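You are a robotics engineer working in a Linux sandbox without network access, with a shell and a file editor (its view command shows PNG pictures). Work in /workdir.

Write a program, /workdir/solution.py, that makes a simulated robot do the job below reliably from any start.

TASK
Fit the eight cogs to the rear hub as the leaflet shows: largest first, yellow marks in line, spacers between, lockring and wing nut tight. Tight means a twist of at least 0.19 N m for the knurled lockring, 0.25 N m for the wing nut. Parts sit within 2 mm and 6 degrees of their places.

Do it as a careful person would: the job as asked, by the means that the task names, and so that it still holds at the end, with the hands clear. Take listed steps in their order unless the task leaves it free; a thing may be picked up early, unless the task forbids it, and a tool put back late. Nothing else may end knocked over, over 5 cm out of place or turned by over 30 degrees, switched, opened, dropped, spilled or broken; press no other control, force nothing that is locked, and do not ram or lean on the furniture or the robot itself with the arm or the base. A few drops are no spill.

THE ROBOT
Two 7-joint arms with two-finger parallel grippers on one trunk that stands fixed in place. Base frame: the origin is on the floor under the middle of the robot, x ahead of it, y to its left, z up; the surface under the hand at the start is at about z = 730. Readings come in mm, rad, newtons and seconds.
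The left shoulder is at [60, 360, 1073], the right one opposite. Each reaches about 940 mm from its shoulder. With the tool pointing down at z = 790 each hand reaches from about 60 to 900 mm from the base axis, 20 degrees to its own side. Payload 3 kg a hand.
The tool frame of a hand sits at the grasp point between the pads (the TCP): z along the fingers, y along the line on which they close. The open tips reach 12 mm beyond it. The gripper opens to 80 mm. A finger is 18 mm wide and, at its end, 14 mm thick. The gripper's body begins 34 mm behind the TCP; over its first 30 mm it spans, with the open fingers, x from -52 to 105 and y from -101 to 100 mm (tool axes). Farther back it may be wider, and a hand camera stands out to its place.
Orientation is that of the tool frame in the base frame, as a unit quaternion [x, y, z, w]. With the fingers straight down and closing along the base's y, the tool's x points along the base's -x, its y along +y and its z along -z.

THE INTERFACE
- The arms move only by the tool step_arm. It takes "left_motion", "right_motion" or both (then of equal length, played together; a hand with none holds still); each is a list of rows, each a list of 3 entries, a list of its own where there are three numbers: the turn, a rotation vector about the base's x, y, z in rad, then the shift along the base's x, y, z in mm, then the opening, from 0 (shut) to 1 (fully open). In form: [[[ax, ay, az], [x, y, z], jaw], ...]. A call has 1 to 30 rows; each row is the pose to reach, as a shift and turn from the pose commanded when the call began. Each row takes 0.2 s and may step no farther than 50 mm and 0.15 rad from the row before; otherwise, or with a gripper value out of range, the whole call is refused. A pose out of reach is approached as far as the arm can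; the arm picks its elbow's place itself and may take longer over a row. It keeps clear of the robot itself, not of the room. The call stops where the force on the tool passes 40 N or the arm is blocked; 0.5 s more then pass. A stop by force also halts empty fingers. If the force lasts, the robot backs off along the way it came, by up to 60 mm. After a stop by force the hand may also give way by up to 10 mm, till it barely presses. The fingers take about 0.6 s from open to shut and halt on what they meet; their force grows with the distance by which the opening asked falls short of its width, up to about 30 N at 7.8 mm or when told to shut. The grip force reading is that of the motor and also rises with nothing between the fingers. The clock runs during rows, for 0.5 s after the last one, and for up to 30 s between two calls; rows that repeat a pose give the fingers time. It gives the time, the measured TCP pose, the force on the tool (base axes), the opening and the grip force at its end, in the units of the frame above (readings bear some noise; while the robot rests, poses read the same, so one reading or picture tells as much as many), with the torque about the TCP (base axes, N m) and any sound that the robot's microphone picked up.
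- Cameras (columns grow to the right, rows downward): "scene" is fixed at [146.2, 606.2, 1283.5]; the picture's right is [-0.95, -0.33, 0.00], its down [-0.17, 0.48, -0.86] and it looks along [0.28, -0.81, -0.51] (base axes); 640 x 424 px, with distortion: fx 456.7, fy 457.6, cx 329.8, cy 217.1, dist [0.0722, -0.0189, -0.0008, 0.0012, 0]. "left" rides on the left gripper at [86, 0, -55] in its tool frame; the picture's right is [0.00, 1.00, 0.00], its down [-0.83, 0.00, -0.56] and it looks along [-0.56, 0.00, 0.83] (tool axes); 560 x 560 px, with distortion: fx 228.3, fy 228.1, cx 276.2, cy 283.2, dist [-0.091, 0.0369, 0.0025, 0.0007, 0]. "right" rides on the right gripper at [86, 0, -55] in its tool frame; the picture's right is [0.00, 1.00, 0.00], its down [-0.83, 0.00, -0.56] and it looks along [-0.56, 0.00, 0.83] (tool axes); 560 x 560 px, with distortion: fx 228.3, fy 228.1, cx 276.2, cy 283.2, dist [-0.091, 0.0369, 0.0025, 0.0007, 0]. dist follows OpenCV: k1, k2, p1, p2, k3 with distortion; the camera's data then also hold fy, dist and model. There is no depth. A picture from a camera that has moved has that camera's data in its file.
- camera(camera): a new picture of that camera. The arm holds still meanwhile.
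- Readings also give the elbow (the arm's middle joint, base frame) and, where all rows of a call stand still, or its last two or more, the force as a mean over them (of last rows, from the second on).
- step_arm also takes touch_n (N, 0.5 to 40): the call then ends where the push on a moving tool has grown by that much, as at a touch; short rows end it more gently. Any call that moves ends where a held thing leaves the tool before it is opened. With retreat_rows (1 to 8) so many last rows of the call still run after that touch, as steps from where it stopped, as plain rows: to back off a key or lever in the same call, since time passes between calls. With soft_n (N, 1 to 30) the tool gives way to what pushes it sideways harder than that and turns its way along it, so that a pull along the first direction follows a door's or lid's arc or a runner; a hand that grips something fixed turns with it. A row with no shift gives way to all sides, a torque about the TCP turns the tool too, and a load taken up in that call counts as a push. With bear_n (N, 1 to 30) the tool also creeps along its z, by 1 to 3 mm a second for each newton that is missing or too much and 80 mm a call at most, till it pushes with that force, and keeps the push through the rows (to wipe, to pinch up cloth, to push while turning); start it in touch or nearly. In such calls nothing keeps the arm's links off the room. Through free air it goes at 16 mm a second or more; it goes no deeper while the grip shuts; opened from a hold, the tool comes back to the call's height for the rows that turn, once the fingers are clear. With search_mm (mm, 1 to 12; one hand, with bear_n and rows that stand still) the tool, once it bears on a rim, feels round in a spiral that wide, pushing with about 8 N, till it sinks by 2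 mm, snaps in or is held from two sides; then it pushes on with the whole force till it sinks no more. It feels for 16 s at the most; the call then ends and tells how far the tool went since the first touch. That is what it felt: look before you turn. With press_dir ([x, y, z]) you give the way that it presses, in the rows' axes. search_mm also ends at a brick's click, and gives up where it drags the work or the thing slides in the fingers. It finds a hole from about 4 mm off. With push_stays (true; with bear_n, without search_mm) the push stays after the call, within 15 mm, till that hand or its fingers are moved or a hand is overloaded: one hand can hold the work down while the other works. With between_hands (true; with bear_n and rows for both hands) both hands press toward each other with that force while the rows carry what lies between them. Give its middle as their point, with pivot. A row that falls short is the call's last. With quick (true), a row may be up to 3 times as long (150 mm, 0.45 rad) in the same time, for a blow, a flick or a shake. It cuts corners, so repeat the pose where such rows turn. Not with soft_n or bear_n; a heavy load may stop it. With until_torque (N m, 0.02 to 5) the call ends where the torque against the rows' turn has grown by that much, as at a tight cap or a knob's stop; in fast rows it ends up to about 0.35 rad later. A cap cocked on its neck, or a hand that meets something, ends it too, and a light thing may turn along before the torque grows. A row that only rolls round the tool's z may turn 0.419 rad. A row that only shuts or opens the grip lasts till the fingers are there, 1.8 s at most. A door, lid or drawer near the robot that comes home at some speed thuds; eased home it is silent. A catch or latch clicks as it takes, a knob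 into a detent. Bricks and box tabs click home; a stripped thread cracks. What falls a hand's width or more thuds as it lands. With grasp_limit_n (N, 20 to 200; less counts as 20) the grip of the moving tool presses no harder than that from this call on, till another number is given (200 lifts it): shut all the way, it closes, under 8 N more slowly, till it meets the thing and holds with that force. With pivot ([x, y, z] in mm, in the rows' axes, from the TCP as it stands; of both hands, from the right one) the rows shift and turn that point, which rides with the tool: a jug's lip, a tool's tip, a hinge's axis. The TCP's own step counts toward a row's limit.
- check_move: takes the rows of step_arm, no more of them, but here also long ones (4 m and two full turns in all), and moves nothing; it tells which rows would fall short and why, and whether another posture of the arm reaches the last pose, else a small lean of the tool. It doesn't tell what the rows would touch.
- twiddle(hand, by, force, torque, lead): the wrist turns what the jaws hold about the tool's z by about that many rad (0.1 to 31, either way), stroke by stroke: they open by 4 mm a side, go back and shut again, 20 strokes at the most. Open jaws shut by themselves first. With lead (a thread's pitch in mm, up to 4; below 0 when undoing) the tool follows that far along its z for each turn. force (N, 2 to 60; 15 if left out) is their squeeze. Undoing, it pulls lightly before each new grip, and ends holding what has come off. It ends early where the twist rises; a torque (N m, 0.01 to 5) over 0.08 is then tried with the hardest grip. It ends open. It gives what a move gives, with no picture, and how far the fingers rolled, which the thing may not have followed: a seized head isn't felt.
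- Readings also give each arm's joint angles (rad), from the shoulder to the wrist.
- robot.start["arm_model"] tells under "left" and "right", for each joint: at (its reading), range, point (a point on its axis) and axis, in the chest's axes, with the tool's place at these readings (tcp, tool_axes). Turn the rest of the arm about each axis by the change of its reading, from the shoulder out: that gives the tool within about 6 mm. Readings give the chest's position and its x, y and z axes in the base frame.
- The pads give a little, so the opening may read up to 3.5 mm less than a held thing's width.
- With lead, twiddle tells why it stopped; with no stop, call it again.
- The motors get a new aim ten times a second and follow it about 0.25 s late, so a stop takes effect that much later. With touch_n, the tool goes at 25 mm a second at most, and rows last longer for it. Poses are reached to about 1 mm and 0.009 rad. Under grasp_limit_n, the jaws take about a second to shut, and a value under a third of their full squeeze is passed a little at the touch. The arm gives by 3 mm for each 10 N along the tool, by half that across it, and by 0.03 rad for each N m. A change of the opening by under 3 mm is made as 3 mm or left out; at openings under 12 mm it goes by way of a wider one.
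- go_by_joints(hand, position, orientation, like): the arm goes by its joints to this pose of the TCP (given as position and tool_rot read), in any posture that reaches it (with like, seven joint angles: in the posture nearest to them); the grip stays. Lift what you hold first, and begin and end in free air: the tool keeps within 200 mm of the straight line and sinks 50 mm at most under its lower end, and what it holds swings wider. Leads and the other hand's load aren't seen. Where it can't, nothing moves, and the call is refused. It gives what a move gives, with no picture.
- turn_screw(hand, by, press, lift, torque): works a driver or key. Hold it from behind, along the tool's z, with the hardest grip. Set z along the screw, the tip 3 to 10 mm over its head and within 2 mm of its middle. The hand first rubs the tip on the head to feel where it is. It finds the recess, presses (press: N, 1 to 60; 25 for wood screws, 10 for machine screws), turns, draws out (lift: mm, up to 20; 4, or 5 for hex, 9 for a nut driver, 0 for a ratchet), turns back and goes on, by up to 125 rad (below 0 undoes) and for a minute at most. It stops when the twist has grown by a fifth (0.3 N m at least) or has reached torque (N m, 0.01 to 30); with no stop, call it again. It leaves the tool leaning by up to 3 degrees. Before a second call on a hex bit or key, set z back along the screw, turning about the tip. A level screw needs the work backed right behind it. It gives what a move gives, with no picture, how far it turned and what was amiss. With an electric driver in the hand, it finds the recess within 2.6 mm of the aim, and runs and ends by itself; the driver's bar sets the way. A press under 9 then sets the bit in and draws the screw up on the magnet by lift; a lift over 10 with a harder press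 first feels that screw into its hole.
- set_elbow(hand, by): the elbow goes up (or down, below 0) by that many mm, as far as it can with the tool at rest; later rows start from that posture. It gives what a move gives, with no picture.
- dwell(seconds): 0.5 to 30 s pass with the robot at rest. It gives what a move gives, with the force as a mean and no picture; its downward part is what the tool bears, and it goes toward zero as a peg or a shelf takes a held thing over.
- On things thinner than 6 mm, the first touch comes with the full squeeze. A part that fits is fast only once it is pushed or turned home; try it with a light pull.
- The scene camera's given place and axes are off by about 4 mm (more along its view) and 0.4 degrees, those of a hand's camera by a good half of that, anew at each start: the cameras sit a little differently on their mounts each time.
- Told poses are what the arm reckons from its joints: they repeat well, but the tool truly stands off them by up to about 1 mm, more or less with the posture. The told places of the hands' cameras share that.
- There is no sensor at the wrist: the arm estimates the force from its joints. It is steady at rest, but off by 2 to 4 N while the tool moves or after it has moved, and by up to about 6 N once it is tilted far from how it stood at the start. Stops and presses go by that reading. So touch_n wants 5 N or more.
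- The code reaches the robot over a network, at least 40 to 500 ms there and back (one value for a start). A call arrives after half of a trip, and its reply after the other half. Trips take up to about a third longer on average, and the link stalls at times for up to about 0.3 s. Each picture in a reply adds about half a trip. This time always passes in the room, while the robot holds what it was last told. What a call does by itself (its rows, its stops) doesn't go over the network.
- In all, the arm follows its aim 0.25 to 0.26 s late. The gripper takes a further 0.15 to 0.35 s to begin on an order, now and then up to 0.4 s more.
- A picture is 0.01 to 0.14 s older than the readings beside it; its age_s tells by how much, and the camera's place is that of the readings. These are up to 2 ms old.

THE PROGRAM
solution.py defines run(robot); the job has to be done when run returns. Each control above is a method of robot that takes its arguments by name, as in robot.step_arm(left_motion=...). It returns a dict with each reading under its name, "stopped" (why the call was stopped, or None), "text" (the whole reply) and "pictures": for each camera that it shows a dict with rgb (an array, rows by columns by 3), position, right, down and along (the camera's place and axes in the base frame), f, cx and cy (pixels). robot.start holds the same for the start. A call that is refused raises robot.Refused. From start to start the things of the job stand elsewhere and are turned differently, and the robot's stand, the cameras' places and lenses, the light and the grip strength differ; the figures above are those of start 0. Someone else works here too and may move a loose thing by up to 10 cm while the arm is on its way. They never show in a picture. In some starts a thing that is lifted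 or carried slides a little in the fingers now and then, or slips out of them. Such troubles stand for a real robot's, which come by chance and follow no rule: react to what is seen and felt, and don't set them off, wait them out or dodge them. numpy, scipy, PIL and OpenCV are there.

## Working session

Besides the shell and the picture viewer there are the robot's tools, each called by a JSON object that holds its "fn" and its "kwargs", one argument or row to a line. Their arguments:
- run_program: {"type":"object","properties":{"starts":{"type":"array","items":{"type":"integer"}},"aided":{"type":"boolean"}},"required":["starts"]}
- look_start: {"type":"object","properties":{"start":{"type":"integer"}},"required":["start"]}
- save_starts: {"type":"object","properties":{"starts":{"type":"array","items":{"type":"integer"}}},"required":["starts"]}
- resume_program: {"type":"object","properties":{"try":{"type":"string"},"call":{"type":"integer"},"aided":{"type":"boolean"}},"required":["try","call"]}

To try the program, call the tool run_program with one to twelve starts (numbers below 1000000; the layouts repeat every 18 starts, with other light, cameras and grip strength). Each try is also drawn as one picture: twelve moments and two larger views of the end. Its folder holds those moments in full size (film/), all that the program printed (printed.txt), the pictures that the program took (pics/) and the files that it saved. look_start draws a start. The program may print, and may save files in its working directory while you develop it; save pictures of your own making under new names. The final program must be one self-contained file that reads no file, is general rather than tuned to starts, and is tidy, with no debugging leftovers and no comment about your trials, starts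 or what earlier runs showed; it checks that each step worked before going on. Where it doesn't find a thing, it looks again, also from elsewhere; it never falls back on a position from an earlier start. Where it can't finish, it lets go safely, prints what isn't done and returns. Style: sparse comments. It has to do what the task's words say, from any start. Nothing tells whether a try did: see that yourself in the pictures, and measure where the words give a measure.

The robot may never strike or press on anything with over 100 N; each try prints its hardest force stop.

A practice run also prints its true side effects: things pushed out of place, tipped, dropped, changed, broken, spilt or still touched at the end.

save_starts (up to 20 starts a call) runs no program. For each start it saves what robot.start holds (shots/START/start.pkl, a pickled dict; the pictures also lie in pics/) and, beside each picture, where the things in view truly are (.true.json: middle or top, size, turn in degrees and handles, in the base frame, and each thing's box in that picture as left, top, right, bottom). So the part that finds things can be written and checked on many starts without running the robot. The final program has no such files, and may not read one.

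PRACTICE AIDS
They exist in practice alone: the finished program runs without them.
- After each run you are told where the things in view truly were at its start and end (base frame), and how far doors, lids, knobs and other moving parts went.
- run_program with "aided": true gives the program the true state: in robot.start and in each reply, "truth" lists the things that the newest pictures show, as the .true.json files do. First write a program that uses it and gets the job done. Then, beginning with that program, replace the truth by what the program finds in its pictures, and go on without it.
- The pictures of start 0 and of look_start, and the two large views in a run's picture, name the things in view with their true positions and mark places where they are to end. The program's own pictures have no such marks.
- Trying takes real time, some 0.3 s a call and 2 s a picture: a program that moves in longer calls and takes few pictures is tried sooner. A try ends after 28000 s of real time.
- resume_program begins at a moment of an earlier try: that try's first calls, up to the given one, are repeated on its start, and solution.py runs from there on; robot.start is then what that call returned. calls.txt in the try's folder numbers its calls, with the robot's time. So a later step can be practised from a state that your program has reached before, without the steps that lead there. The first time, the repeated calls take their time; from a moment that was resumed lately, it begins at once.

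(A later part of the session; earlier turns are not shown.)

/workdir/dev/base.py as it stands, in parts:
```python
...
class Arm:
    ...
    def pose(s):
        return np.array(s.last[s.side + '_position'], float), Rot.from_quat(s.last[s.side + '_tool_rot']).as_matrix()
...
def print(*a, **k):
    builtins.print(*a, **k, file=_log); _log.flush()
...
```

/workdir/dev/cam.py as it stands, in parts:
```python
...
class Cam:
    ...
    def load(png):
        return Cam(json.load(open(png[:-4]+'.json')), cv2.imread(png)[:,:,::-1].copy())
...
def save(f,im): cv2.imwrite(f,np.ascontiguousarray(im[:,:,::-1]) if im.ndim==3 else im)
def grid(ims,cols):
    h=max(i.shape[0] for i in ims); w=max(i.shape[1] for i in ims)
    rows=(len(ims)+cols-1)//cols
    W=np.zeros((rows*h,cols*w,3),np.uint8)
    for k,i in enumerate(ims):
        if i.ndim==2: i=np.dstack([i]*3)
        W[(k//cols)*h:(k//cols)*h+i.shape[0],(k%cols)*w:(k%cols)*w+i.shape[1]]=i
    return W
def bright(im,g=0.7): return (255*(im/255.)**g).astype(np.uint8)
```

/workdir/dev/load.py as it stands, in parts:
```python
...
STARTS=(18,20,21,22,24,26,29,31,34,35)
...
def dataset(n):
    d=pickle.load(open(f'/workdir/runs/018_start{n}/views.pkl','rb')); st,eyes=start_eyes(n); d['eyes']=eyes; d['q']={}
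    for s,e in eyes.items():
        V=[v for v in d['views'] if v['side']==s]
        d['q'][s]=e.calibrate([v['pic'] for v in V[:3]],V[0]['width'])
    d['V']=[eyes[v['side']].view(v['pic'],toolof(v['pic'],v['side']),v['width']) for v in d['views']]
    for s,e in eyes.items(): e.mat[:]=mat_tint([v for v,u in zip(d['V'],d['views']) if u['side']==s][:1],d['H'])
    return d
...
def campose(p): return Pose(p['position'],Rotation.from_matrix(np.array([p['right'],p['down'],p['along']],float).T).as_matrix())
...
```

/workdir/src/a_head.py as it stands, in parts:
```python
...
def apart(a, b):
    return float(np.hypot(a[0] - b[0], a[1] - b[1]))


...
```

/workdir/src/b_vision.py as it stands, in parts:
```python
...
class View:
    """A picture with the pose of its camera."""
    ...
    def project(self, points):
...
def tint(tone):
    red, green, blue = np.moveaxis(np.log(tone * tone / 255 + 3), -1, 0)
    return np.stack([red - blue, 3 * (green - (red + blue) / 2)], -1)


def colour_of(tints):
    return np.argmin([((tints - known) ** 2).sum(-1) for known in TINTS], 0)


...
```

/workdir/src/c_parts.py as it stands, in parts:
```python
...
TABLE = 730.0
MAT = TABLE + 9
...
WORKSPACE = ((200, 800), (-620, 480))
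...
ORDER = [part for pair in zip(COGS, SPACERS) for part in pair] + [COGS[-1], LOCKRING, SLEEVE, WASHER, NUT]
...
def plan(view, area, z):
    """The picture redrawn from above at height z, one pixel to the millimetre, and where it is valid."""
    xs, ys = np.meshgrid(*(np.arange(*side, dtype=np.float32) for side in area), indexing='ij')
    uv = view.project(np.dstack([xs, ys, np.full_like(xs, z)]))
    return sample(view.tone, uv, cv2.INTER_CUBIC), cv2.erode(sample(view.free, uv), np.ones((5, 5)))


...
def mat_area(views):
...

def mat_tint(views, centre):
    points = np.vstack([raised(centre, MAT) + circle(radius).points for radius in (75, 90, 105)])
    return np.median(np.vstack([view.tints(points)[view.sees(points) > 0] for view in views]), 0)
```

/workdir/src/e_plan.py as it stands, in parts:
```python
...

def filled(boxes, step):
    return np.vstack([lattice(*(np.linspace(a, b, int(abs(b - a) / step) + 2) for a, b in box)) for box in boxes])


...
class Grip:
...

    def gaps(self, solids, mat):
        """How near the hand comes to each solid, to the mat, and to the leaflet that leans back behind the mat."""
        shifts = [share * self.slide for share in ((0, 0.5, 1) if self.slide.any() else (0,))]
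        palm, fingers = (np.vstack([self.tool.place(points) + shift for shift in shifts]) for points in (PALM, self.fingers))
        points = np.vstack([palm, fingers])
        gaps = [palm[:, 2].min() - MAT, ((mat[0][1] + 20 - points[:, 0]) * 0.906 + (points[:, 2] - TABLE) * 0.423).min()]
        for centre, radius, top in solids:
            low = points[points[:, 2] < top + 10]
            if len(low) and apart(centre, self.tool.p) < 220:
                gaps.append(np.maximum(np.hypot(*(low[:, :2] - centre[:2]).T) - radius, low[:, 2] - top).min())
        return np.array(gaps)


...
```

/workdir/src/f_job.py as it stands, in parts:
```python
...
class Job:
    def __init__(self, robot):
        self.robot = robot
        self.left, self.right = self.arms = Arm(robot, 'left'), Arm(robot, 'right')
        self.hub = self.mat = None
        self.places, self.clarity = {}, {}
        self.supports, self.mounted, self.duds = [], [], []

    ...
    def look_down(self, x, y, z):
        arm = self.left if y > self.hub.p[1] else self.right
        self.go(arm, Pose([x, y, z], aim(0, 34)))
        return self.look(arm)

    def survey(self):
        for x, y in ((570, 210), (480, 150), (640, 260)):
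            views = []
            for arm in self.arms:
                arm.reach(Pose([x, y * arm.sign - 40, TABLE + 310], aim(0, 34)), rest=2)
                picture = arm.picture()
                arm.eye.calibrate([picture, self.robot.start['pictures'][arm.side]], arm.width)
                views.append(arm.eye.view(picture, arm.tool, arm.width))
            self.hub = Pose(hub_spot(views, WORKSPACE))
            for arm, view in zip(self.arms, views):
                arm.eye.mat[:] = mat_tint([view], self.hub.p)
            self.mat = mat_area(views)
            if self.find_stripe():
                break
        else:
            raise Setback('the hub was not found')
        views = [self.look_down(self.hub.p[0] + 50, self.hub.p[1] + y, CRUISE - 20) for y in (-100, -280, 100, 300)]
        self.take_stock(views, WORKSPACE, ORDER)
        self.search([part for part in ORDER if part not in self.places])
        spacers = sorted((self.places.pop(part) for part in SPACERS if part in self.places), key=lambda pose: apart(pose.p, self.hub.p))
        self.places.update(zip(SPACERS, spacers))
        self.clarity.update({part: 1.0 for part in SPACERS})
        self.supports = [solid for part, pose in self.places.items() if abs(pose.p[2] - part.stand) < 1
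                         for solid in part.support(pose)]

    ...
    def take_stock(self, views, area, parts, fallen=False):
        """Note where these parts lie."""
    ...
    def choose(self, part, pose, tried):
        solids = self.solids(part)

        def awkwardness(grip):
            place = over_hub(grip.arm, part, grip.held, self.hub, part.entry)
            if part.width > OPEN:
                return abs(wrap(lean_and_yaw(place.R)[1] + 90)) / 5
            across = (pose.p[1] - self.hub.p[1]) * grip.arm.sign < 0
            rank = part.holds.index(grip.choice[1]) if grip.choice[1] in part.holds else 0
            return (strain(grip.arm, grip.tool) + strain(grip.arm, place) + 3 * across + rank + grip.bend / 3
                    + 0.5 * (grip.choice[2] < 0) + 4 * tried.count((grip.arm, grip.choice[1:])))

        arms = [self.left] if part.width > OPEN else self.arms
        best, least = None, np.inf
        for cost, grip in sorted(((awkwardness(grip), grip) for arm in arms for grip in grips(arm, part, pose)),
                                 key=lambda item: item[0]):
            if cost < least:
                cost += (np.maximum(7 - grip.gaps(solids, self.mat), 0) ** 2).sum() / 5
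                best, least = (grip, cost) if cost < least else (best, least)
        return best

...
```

```bash
cd /workdir; cat > /tmp/v.py <<'E'
exec(open('/workdir/dev/load.py').read())
ims=[]
def draw(v,H,mat=None):
    im=bright(v.rgb).copy()
    def ln(a,b,c):
        uv=v.project(np.linspace(H+a,H+b,20)); cv2.polylines(im,[np.round(uv).astype(np.int32)],False,c,1)
    for z in (0,50,100,150,200): ln([143+z/2.145,-150,730+z],[143+z/2.145,350,730+z],(255,0,0))
    for y in (-150,-100,0,100,200,300,350): ln([143,y,730],[143+200/2.145,y,930],(0,255,0))
    return im
for n in (18,24,21):
    d=dataset(n); V=d['V']; H=d['H']; print(np.array(mat_area(V[:2]))-H[:2,None])
    st=pickle.load(open(f'/workdir/shots/{n%18}/start.pkl','rb')); p=st['pictures']['scene']
    ims+=[draw(View(p,campose(p)),H),draw(V[0],H),draw(V[5],H)]
save('/tmp/a.png',grid(ims,3))
E
python3 /tmp/v.py
```

```text
[[-189.  135.]
 [-365.  366.]]
[[-192.  133.]
 [-365.  365.]]
[[-193.  132.]
 [-364.  365.]]
```

View /tmp/a.png

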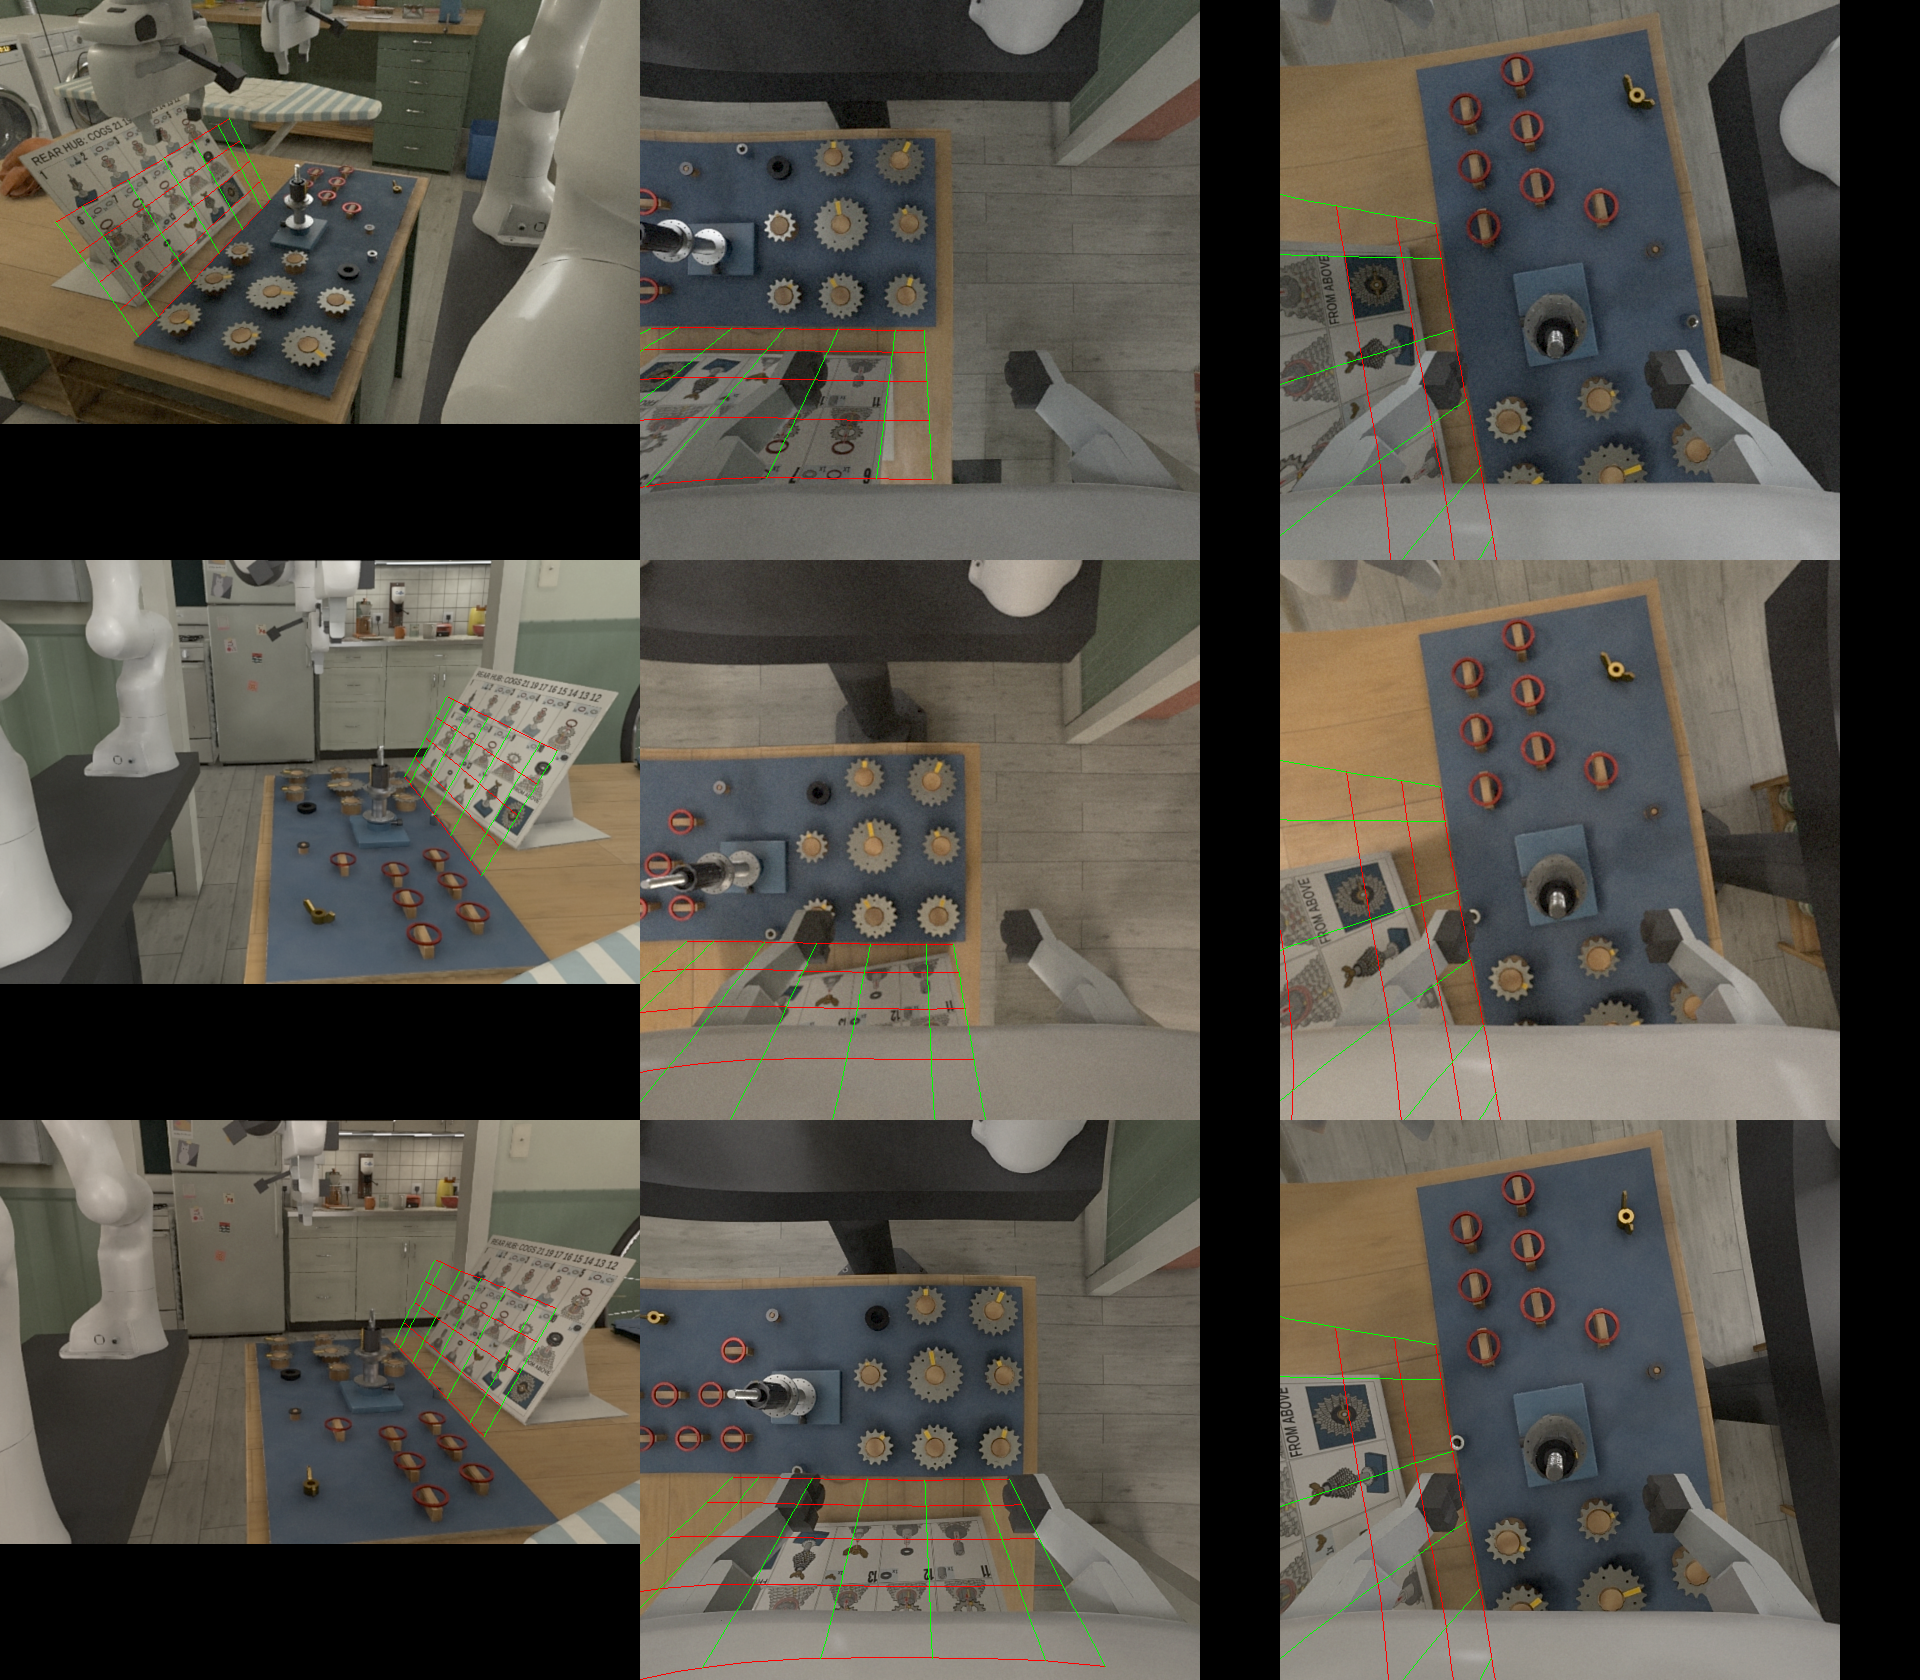

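```bash
cd /workdir; python3 - <<'E'
p='src/c_parts.py'; s=open(p).read()
s=s.replace('''def mat_tint(''','''def leaflet_foot(views, mat):
    """For places along y, the x at which the bare table behind the mat ends."""
    (_, edge), (first, last) = mat
    area = ((edge + 12, edge + 150), (first, last))
    covered = 0
    for view in views:
        tone, valid = plan(view, area, TABLE)
        covered += valid * np.where(colour_of(tint(tone) - view.mat) == WOOD, -1, 1) / apart(view.pose.p, np.mean(area, 1))
    covered = cv2.blur(np.float32(covered >= 0), (15, 9)) > 0.6
    covered[-1] = True
    foot = cv2.erode(np.float32(covered.argmax(0))[None], np.ones((1, 41)))[0]
    return np.arange(first, last), edge + 10 + foot


def mat_tint(''')
open(p,'w').write(s)
p='src/e_plan.py'; s=open(p).read()
s=s.replace("def gaps(self, solids, mat):","def gaps(self, solids, leaflet):")
s=s.replace("""        gaps = [palm[:, 2].min() - MAT, ((mat[0][1] + 20 - points[:, 0]) * 0.906 + (points[:, 2] - TABLE) * 0.423).min()]
""","""        before = np.interp(points[:, 1], *leaflet) - points[:, 0]
        gaps = [palm[:, 2].min() - MAT, (before * np.sin(LEAFLET_SLOPE) + (points[:, 2] - TABLE) * np.cos(LEAFLET_SLOPE)).min()]
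""")
s=s.replace("def filled(","LEAFLET_SLOPE = np.radians(65)\n\n\ndef filled(",1)
open(p,'w').write(s)
p='src/f_job.py'; s=open(p).read()
s=s.replace("grip.gaps(solids, self.mat)","grip.gaps(solids, self.leaflet)").replace("self.hub = self.mat = None","self.hub = self.mat = self.leaflet = None")
s=s.replace('''        views = [self.look_down(self.hub.p[0] + 50, self.hub.p[1] + y, CRUISE - 20) for y in (-100, -280, 100, 300)]
        self.take_stock(views, WORKSPACE, ORDER)
''','''        closer = [self.look_down(self.hub.p[0] + 50, self.hub.p[1] + y, CRUISE - 20) for y in (-100, -280, 100, 300)]
        self.leaflet = leaflet_foot(views + closer, self.mat)
        self.take_stock(closer, WORKSPACE, ORDER)
''')
open(p,'w').write(s)
E
sed -i 's/ \/ apart(view.pose.p, np.mean(area, 1))//' src/c_parts.py
cat > /tmp/v.py <<'E'
exec(open('/workdir/dev/load.py').read())
ims=[]; F={}
for n in STARTS:
    d=dataset(n); V=d['V']; H=d['H']; mat=mat_area(V[:2]); ys,xs=leaflet_foot([V[i] for i in (0,1,2,3,4,8)],mat); F[n%18]=(ys,xs)
    print(n,(xs[::40]-H[0]).astype(int))
    for v in V[:2]:
        im=bright(v.rgb).copy(); cv2.polylines(im,[np.round(v.project(np.stack([xs,ys,ys*0+TABLE],1))).astype(np.int32)],False,(255,0,0),1); ims.append(im[280:500,::])
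pickle.dump(F,open('/tmp/foot.pkl','wb'))
save('/tmp/a.png',cv2.resize(grid(ims,4),None,fx=.7,fy=.7,interpolation=cv2.INTER_AREA))
E
python3 /tmp/v.py
```

```text
18 [231 230 230 249 282 246 188 188 188 188 187 186 186 186 187 188 187 189 244]
20 [216 216 283 252 232 229 177 178 178 178 180 180 180 182 183 185 185 219 283]
21 [279 279 279 279 279 279 229 226 224 223 221 218 216 214 213 211 209 210 279]
22 [217 217 281 281 281 273 231 203 168 169 172 173 175 177 180 184 186 188 189]
24 [221 271 270 269 269 280 268 229 222 215 208 200 193 186 180 172 165 158 158]
26 [240 279 279 279 276 258 258 181 181 190 197 205 212 218 227 234 243 249 265]
29 [227 229 280 280 280 244 243 199 156 159 167 176 184 192 201 210 219 228 235]
31 [224 279 279 279 264 240 239 172 174 180 187 194 199 205 211 218 224 230 249]
34 [276 275 274 274 273 273 266 252 241 230 221 210 199 189 178 167 158 158 270]
35 [223 222 222 280 280 240 180 181 186 189 195 201 204 210 216 222 228 234 275]
```

View /tmp/a.png

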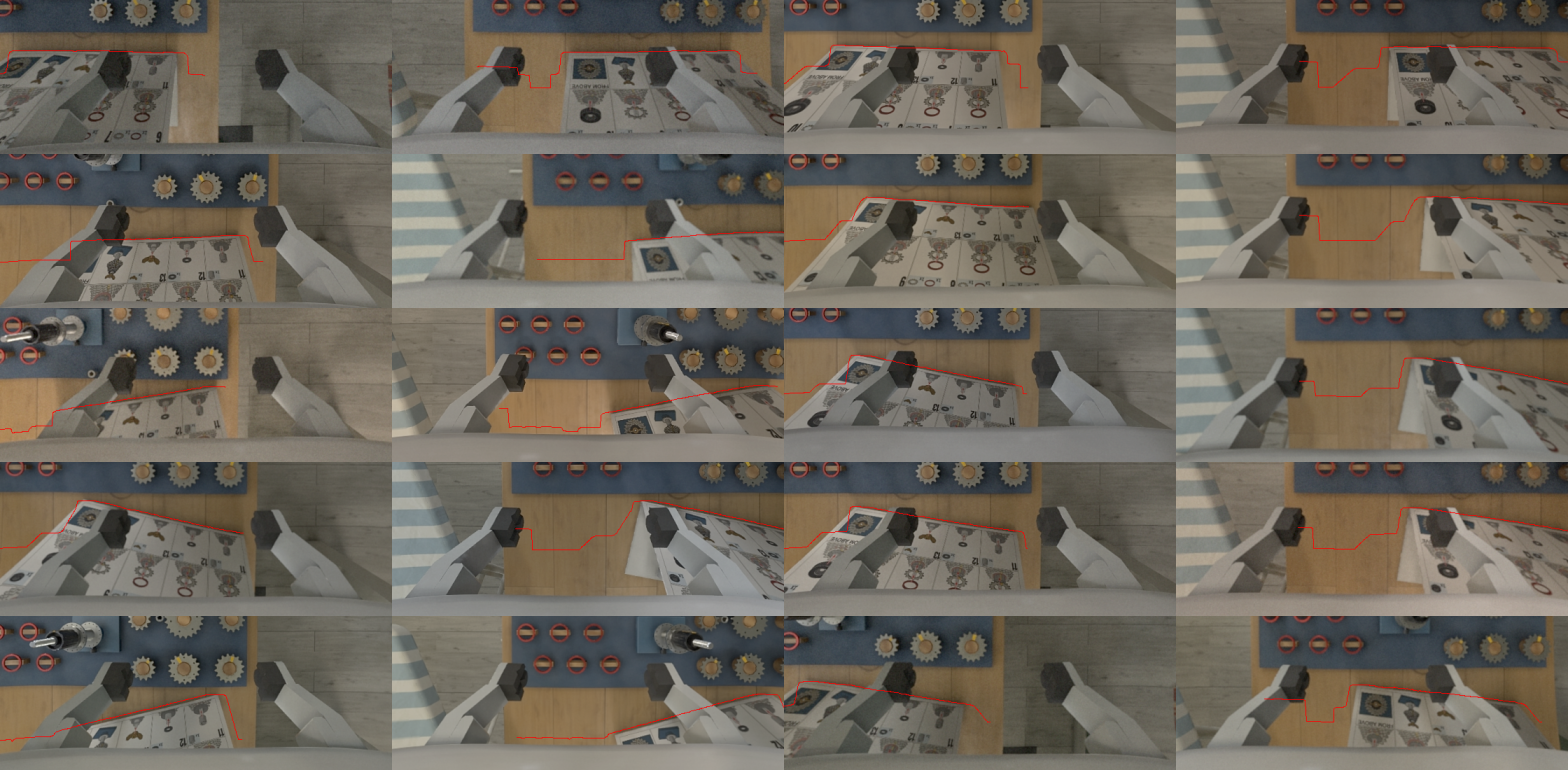

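```bash
cd /workdir; ls; ls src dev; wc -l src/*; cat src/a_head.py src/b_vision.py
```

```text
dev
pics
runs
shots
solution.py
src
start0
dev:
base.py
bundle.py
cam.py
fit.py
kin.py
load.py
mont.py
pnp.py

src:
a_head.py
b_vision.py
c_parts.py
d_arm.py
e_plan.py
f_job.py
   78 src/a_head.py
  264 src/b_vision.py
  340 src/c_parts.py
  153 src/d_arm.py
   83 src/e_plan.py
  369 src/f_job.py
 1287 total
"""Fit eight cogs, their spacers, the lockring, sleeve, washer and wing nut to a rear hub."""
from functools import cached_property, lru_cache
from itertools import product

import cv2
import numpy as np
from scipy.optimize import linear_sum_assignment
from scipy.spatial.transform import Rotation

X, Y, Z = np.eye(3)
UPRIGHT = np.eye(3)
DOWN = np.diag([-1.0, 1.0, -1.0])


def turn(axis, degrees):
    return Rotation.from_rotvec(np.radians(degrees) * np.asarray(axis, float)).as_matrix()


def rotvec(R):
    return Rotation.from_matrix(R).as_rotvec()


def aim(yaw, tilt=0.0, roll=0.0):
    """Tool axes: fingers down, with the wrist leaning by tilt toward yaw."""
    return turn(Z, yaw) @ turn(Y, tilt) @ DOWN @ turn(Z, roll)


def unit(v):
    return v / (np.linalg.norm(v, axis=-1, keepdims=True) + 1e-12)


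def wrap(degrees, period=360.0):
    return (degrees + period / 2) % period - period / 2


def heading(v):
    return np.degrees(np.arctan2(v[1], v[0]))


def lean(R):
    return np.degrees(np.arccos(np.clip(R[2, 2], -1, 1)))


def apart(a, b):
    return float(np.hypot(a[0] - b[0], a[1] - b[1]))


def raised(p, z):
    return np.array([p[0], p[1], z], float)


def lattice(*axes):
    return np.array(list(product(*axes)), float)


def span(half, step):
    return np.arange(-half, half + step / 2, step)


class Pose:
    def __init__(self, p, R=UPRIGHT):
        self.p, self.R = np.array(p, float), R

    def __matmul__(self, other):
        return Pose(self.p + self.R @ other.p, self.R @ other.R)

    def inverse(self):
        return Pose(-self.p @ self.R, self.R.T)

    def place(self, points):
        return self.p + np.asarray(points, float) @ self.R.T

    def moved(self, shift):
        return Pose(self.p + shift, self.R)

    @property
    def yaw(self):
        return heading(self.R[:, 0])


# ---------------------------------------------------------------- pictures

BLUE, STEEL, WOOD, YELLOW, RED, BRASS = range(6)
# log(red / blue) and greenness of each colour, less those of the mat
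TINTS = np.array([(0, 0.05), (0.47, 0.08), (1.05, 0.2), (2.2, 2.0), (1.3, -1.1), (1.45, 0.9)], np.float32)


class View:
    """A picture with the pose of its camera."""

    def __init__(self, picture, pose, rgb=None):
        self.picture, self.pose = picture, pose
        self.rgb = picture['rgb'] if rgb is None else rgb
        self.free = np.ones(self.rgb.shape[:2], np.float32)
        self.solids = []
        self.mat = np.zeros(2)

    def project(self, points):
        lens = self.picture
        k1, k2, p1, p2, k3 = lens['dist']
        q = ((points - self.pose.p) @ self.pose.R).astype(np.float32)
        depth = np.maximum(q[..., 2], 1.0)
        x, y = np.clip(q[..., 0] / depth, -3, 3), np.clip(q[..., 1] / depth, -3, 3)
        r2 = x * x + y * y
        gain = 1 + r2 * (k1 + r2 * (k2 + r2 * k3))
        u = lens['f'] * (x * gain + 2 * p1 * x * y + p2 * (r2 + 2 * x * x)) + lens['cx'] - 0.5
        v = lens['fy'] * (y * gain + p1 * (r2 + 2 * y * y) + 2 * p2 * x * y) + lens['cy'] - 0.5
        return np.stack([u, v], -1).astype(np.float32)

    @cached_property
    def tone(self):
        return cv2.GaussianBlur(np.sqrt(self.rgb.astype(np.float32) * 255), (0, 0), 0.7)

    @cached_property
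    def grain(self):
        return edge_field(self.tone)

    def sees(self, points):
        """1 where neither the frame, the hand nor a known upright cylinder hides a point."""
        seen = sample(self.free, self.project(points)[None])[0] > 0.99
        ray = self.pose.p - points
        level = ray[:, :2]
        for centre, radius, low, high in self.solids:
            first, last = (np.clip((z - points[:, 2]) / ray[:, 2], 0, 1) for z in (low, high))
            offset = centre[:2] - points[:, :2]
            t = np.clip((offset * level).sum(1) / ((level * level).sum(1) + 1e-9), first, last)
            gap = np.linalg.norm(offset - t[:, None] * level, axis=1)
            seen &= (gap > radius - 0.3) | (points[:, 2] > high - 0.3)
        return seen.astype(np.float32)

    def blank(self, shape, hole=None):
        """Leave out what lies behind a convex shape, but for a hole through it."""
        cover = np.ones_like(self.free)
        for points, value in ((shape, 0), (hole, 1)):
            if points is not None:
                cv2.fillConvexPoly(cover, cv2.convexHull(np.round(self.project(points)).astype(np.int32)), value)
        self.free *= cover

    def tints(self, points):
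        return tint(sample(self.tone, self.project(points)[None]))[0]

    def shows(self, colour, points):
        """For each point, whether it has that colour."""
        return colour_of(self.tints(points) - self.mat) == colour

    def share(self, colour, points):
        seen = self.sees(points)
        return float(self.shows(colour, points) @ seen / max(seen.sum(), 0.25 * len(seen)))


def tint(tone):
    red, green, blue = np.moveaxis(np.log(tone * tone / 255 + 3), -1, 0)
    return np.stack([red - blue, 3 * (green - (red + blue) / 2)], -1)


def colour_of(tints):
    return np.argmin([((tints - known) ** 2).sum(-1) for known in TINTS], 0)


def sample(image, uv, how=cv2.INTER_LINEAR):
    uv = np.asarray(uv, np.float32)
    return cv2.remap(image, uv[..., 0], uv[..., 1], how, borderMode=cv2.BORDER_CONSTANT)


def edge_field(tone, floor=4.0):
    """Edge direction as a doubled angle, near length 1 on any clear edge."""
    gx, gy = cv2.Sobel(tone, -1, 1, 0, scale=0.125), cv2.Sobel(tone, -1, 0, 1, scale=0.125)
    xx, yy, xy = (cv2.GaussianBlur(np.einsum('ijk,ijk->ij', a, b), (0, 0), 0.8)
                  for a, b in ((gx, gx), (gy, gy), (gx, gy)))
    return np.dstack([xx - yy, 2 * xy]) / (xx + yy + floor ** 2)[..., None]


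class Outline:
    """Edges of a model: points, tangents (material on the left), the wall under each, and round shafts."""

    def __init__(self, points, tangents, wall=0.0, shafts=()):
        self.points, self.tangents, self.shafts = points, tangents, tuple(shafts)
        self.wall = np.zeros(len(points)) + wall

    def __add__(self, other):
        return Outline(np.vstack([self.points, other.points]), np.vstack([self.tangents, other.tangents]),
                       np.hstack([self.wall, other.wall]), self.shafts + other.shafts)

    def thinned(self, count):
        step = 1 + len(self.points) // count
        return Outline(self.points[::step], self.tangents[::step], self.wall[::step], self.shafts)

    def lifted(self, by):
        return Outline(self.points + by * Z, self.tangents, self.wall,
                       [(radius, low + by, high + by) for radius, low, high in self.shafts])

    def at(self, pose, view):
        whole, eye = self, pose.inverse().place(view.pose.p)
        for (radius, low, high), side in product(self.shafts, (-1, 1)):
            graze = np.degrees(np.arccos(min(radius / np.hypot(eye[0], eye[1]), 1)))
            foot = turn(Z, heading(eye) + side * graze)[:, 0] * radius
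            whole += line(foot + low * Z, foot + high * Z, int(high - low) // 2 + 2)
        return Outline(pose.place(whole.points), whole.tangents @ pose.R.T, whole.wall)


def join(outlines):
    return sum(outlines[1:], outlines[0])


def shaft(radius, low, high):
    return Outline(np.zeros((0, 3)), np.zeros((0, 3)), shafts=[(radius, low, high)])


def arc(radius, angles, z=0.0, wall=0.0, hole=False):
    """Edge at radius(angle), or at a fixed radius, round the z axis."""
    def point(a):
        r = radius(a) if callable(radius) else radius
        return np.stack([r * np.cos(a), r * np.sin(a), z + 0 * a], -1)
    return Outline(point(angles), unit(point(angles + 1e-4) - point(angles - 1e-4)) * (-1 if hole else 1), wall)


def circle(radius, z=0.0, wall=0.0, hole=False):
    return arc(radius, np.linspace(0, 2 * np.pi, int(16 + 2.5 * radius), endpoint=False), z, wall, hole)


def line(a, b, count, wall=0.0):
    a, b = np.array(a, float), np.array(b, float)
    return Outline(np.linspace(a, b, count), np.tile(unit(b - a), (count, 1)), wall)


def trace(view, outline, up):
    """Where an outline lies in a picture: pixels, normals and how far each can be trusted."""
    uv = view.project(outline.points)
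    along = unit(view.project(outline.points + 0.3 * outline.tangents) - uv)
    sight = view.pose.p - outline.points
    facing = np.maximum((np.cross(outline.tangents, up) * sight).sum(1), 0)
    wall = facing * outline.wall * view.picture['f'] / (sight * sight).sum(1)
    trust = 1 / (1 + (wall / 0.5) ** 2) + 0.4 * np.clip((wall - 3) / 2, 0, 1)
    return uv, np.stack([along[:, 1], -along[:, 0]], 1), trust * view.sees(outline.points)


def doubled(normal):
    return np.stack([normal[:, 0] ** 2 - normal[:, 1] ** 2, 2 * normal[:, 0] * normal[:, 1]], 1)


def match(view, outline, pose, shifts):
    """For each shift of the pose, how much of the outline lies near edges of the right direction."""
    placed = outline.at(pose, view)
    _, normal, trust = trace(view, placed, pose.R[:, 2])
    found = sample(view.grain, view.project(placed.points + shifts[:, None]))
    return np.einsum('snk,nk->s', found, doubled(normal) * trust[:, None]) / max(trust.sum(), 0.2 * len(trust))


def hunt(view, outline, poses, shifts):
    """The best of all shifts of all poses."""
    sparse = outline.thinned(150)
    scores = np.array([match(view, sparse, pose, shifts) for pose in poses])
    i, k = np.unravel_index(scores.argmax(), scores.shape)
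    return poses[i].moved(shifts[k])


def nearest_edges(view, uv, normal, reach):
    steps = span(reach + 1, 0.25)
    across = np.stack([-normal[:, 1], normal[:, 0]], 1)
    profile = sum(sample(view.tone, (uv + k * across)[:, None] + steps[:, None] * normal[:, None], cv2.INTER_CUBIC)
                  for k in (-0.7, 0, 0.7)) / 3
    slope = np.linalg.norm(profile[:, 4:] - profile[:, :-4], axis=2)
    before, here, after = slope[:, :-2], slope[:, 1:-1], slope[:, 2:]
    steps = steps[3:-3]
    peaks = np.where((here >= before) & (here > after), here, 0)
    best = np.arange(len(uv)), np.argmax(peaks * np.exp(-0.5 * (steps / reach) ** 2), 1)
    bend = np.minimum(before[best] - 2 * here[best] + after[best], -1e-6)
    return steps[best[1]] + 0.25 * np.clip(0.5 * (before[best] - after[best]) / bend, -1, 1), peaks[best]


def agreement(view, outline, pose):
    """The share of the outline that lies right on edges of the picture."""
    uv, normal, trust = trace(view, outline.at(pose, view), pose.R[:, 2])
    gap, _ = nearest_edges(view, uv, normal, 1.5)
    along = np.clip(1.5 * (sample(view.grain, uv[None])[0] * doubled(normal)).sum(1), 0, 1)
    return float(trust @ (along * np.exp(-(gap / 0.8) ** 2)) / max(trust.sum(), 0.2 * len(trust)))


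def fit(views, outline, pose, slack, reaches=(3, 2, 1.5, 1.5)):
    """Pull a pose onto the edges. slack: how far it may be off in x, y, z (mm) and about them (degrees)."""
    slack = np.array(slack, float) + 1e-4
    gone = np.zeros(6)
    for reach in reaches:
        slopes, gaps, weights = [], [], []
        for view in views:
            placed = outline.at(pose, view)
            moves = list(np.eye(3)) + [np.radians(np.cross(axis, placed.points - pose.p)) for axis in np.eye(3)]
            uv, normal, trust = trace(view, placed, pose.R[:, 2])
            gap, strength = nearest_edges(view, uv, normal, reach)
            slopes.append(np.stack([((view.project(placed.points + 0.2 * move) - uv) * normal).sum(1) / 0.2
                                    for move in moves], 1))
            gaps.append(gap)
            weights.append(trust * np.minimum(strength / 10, 1) ** 2)
        slopes, gaps, weights = np.vstack(slopes), np.hstack(gaps), np.hstack(weights)
        step = np.zeros(6)
        for power in (1, 1, 2, 2, 2):
            weighed = slopes.T * (weights / (1 + ((gaps - slopes @ step) / (0.3 * reach)) ** 2) ** power)
            step = np.linalg.solve(weighed @ slopes + np.diag(slack ** -2), weighed @ gaps - gone / slack ** 2)
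        gone += step
        pose = Pose(pose.p + step[:3], Rotation.from_rotvec(np.radians(step[3:])).as_matrix() @ pose.R)
    return pose


def finger_outline(width):
    edges = []
    for side in (-1, 1):
        def at(x, y, z):
            return x, side * (width / 2 + y), z
        edges += [line(at(8.75, 9.4, -4), at(8.75, 9.4, 9), 24), line(at(8.75, 14.6, -4), at(8.75, 14.6, 9), 12),
                  line(at(8.75, 10.2, 10), at(8.75, 13.8, 10), 10), line(at(8.75, 17, -7), at(8.75, 26, -20.2), 12),
                  line(at(7, 8.5, -5.5), at(-7, 8.5, -5.5), 24)]
    return join(edges)


class Eye:
    """A hand camera, set right on its mount by the look of the hand's own fingers."""

    def __init__(self, picture, tool):
        axes = np.array([picture['right'], picture['down'], picture['along']], float).T
        self.told = self.mount = tool.inverse() @ Pose(picture['position'], Rotation.from_matrix(axes).as_matrix())
        self.mat = np.zeros(2)

    def calibrate(self, pictures, width):
        view = View(pictures[0], self.told, np.mean([p['rgb'] for p in pictures], 0))
        fingers = finger_outline(width)
        shifts = lattice(span(6, 0.75), span(6, 0.75), span(12, 1.5)) @ self.told.R.T
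        seen = fit([view], fingers, hunt(view, fingers, [Pose([0, 0, 0])], shifts), (9, 9, 9, 0, 0, 0))
        self.mount = self.told.moved(-seen.p)
        return agreement(view, fingers, seen)

    def view(self, picture, tool, width):
        view = View(picture, tool @ self.mount)
        view.mat = self.mat
        view.free[:4] = view.free[-4:] = view.free[:, :4] = view.free[:, -4:] = 0
        shapes = [lattice((-25, 25), span(100, 25), (-36, -60))]
        for side in (-1, 1):
            tip, neck, knee = (lattice((-9.5, 9.5), side * (width / 2 + np.array(y)), z) for y, z in
                               (((-0.5, 15.5), (-6.5, 11)), ((8, 17), (-5,)), ((14, 28), (-21, -36))))
            shapes += [tip, np.vstack([neck, knee])]
        for shape in shapes:
            view.blank(tool.place(shape))
        return view
```

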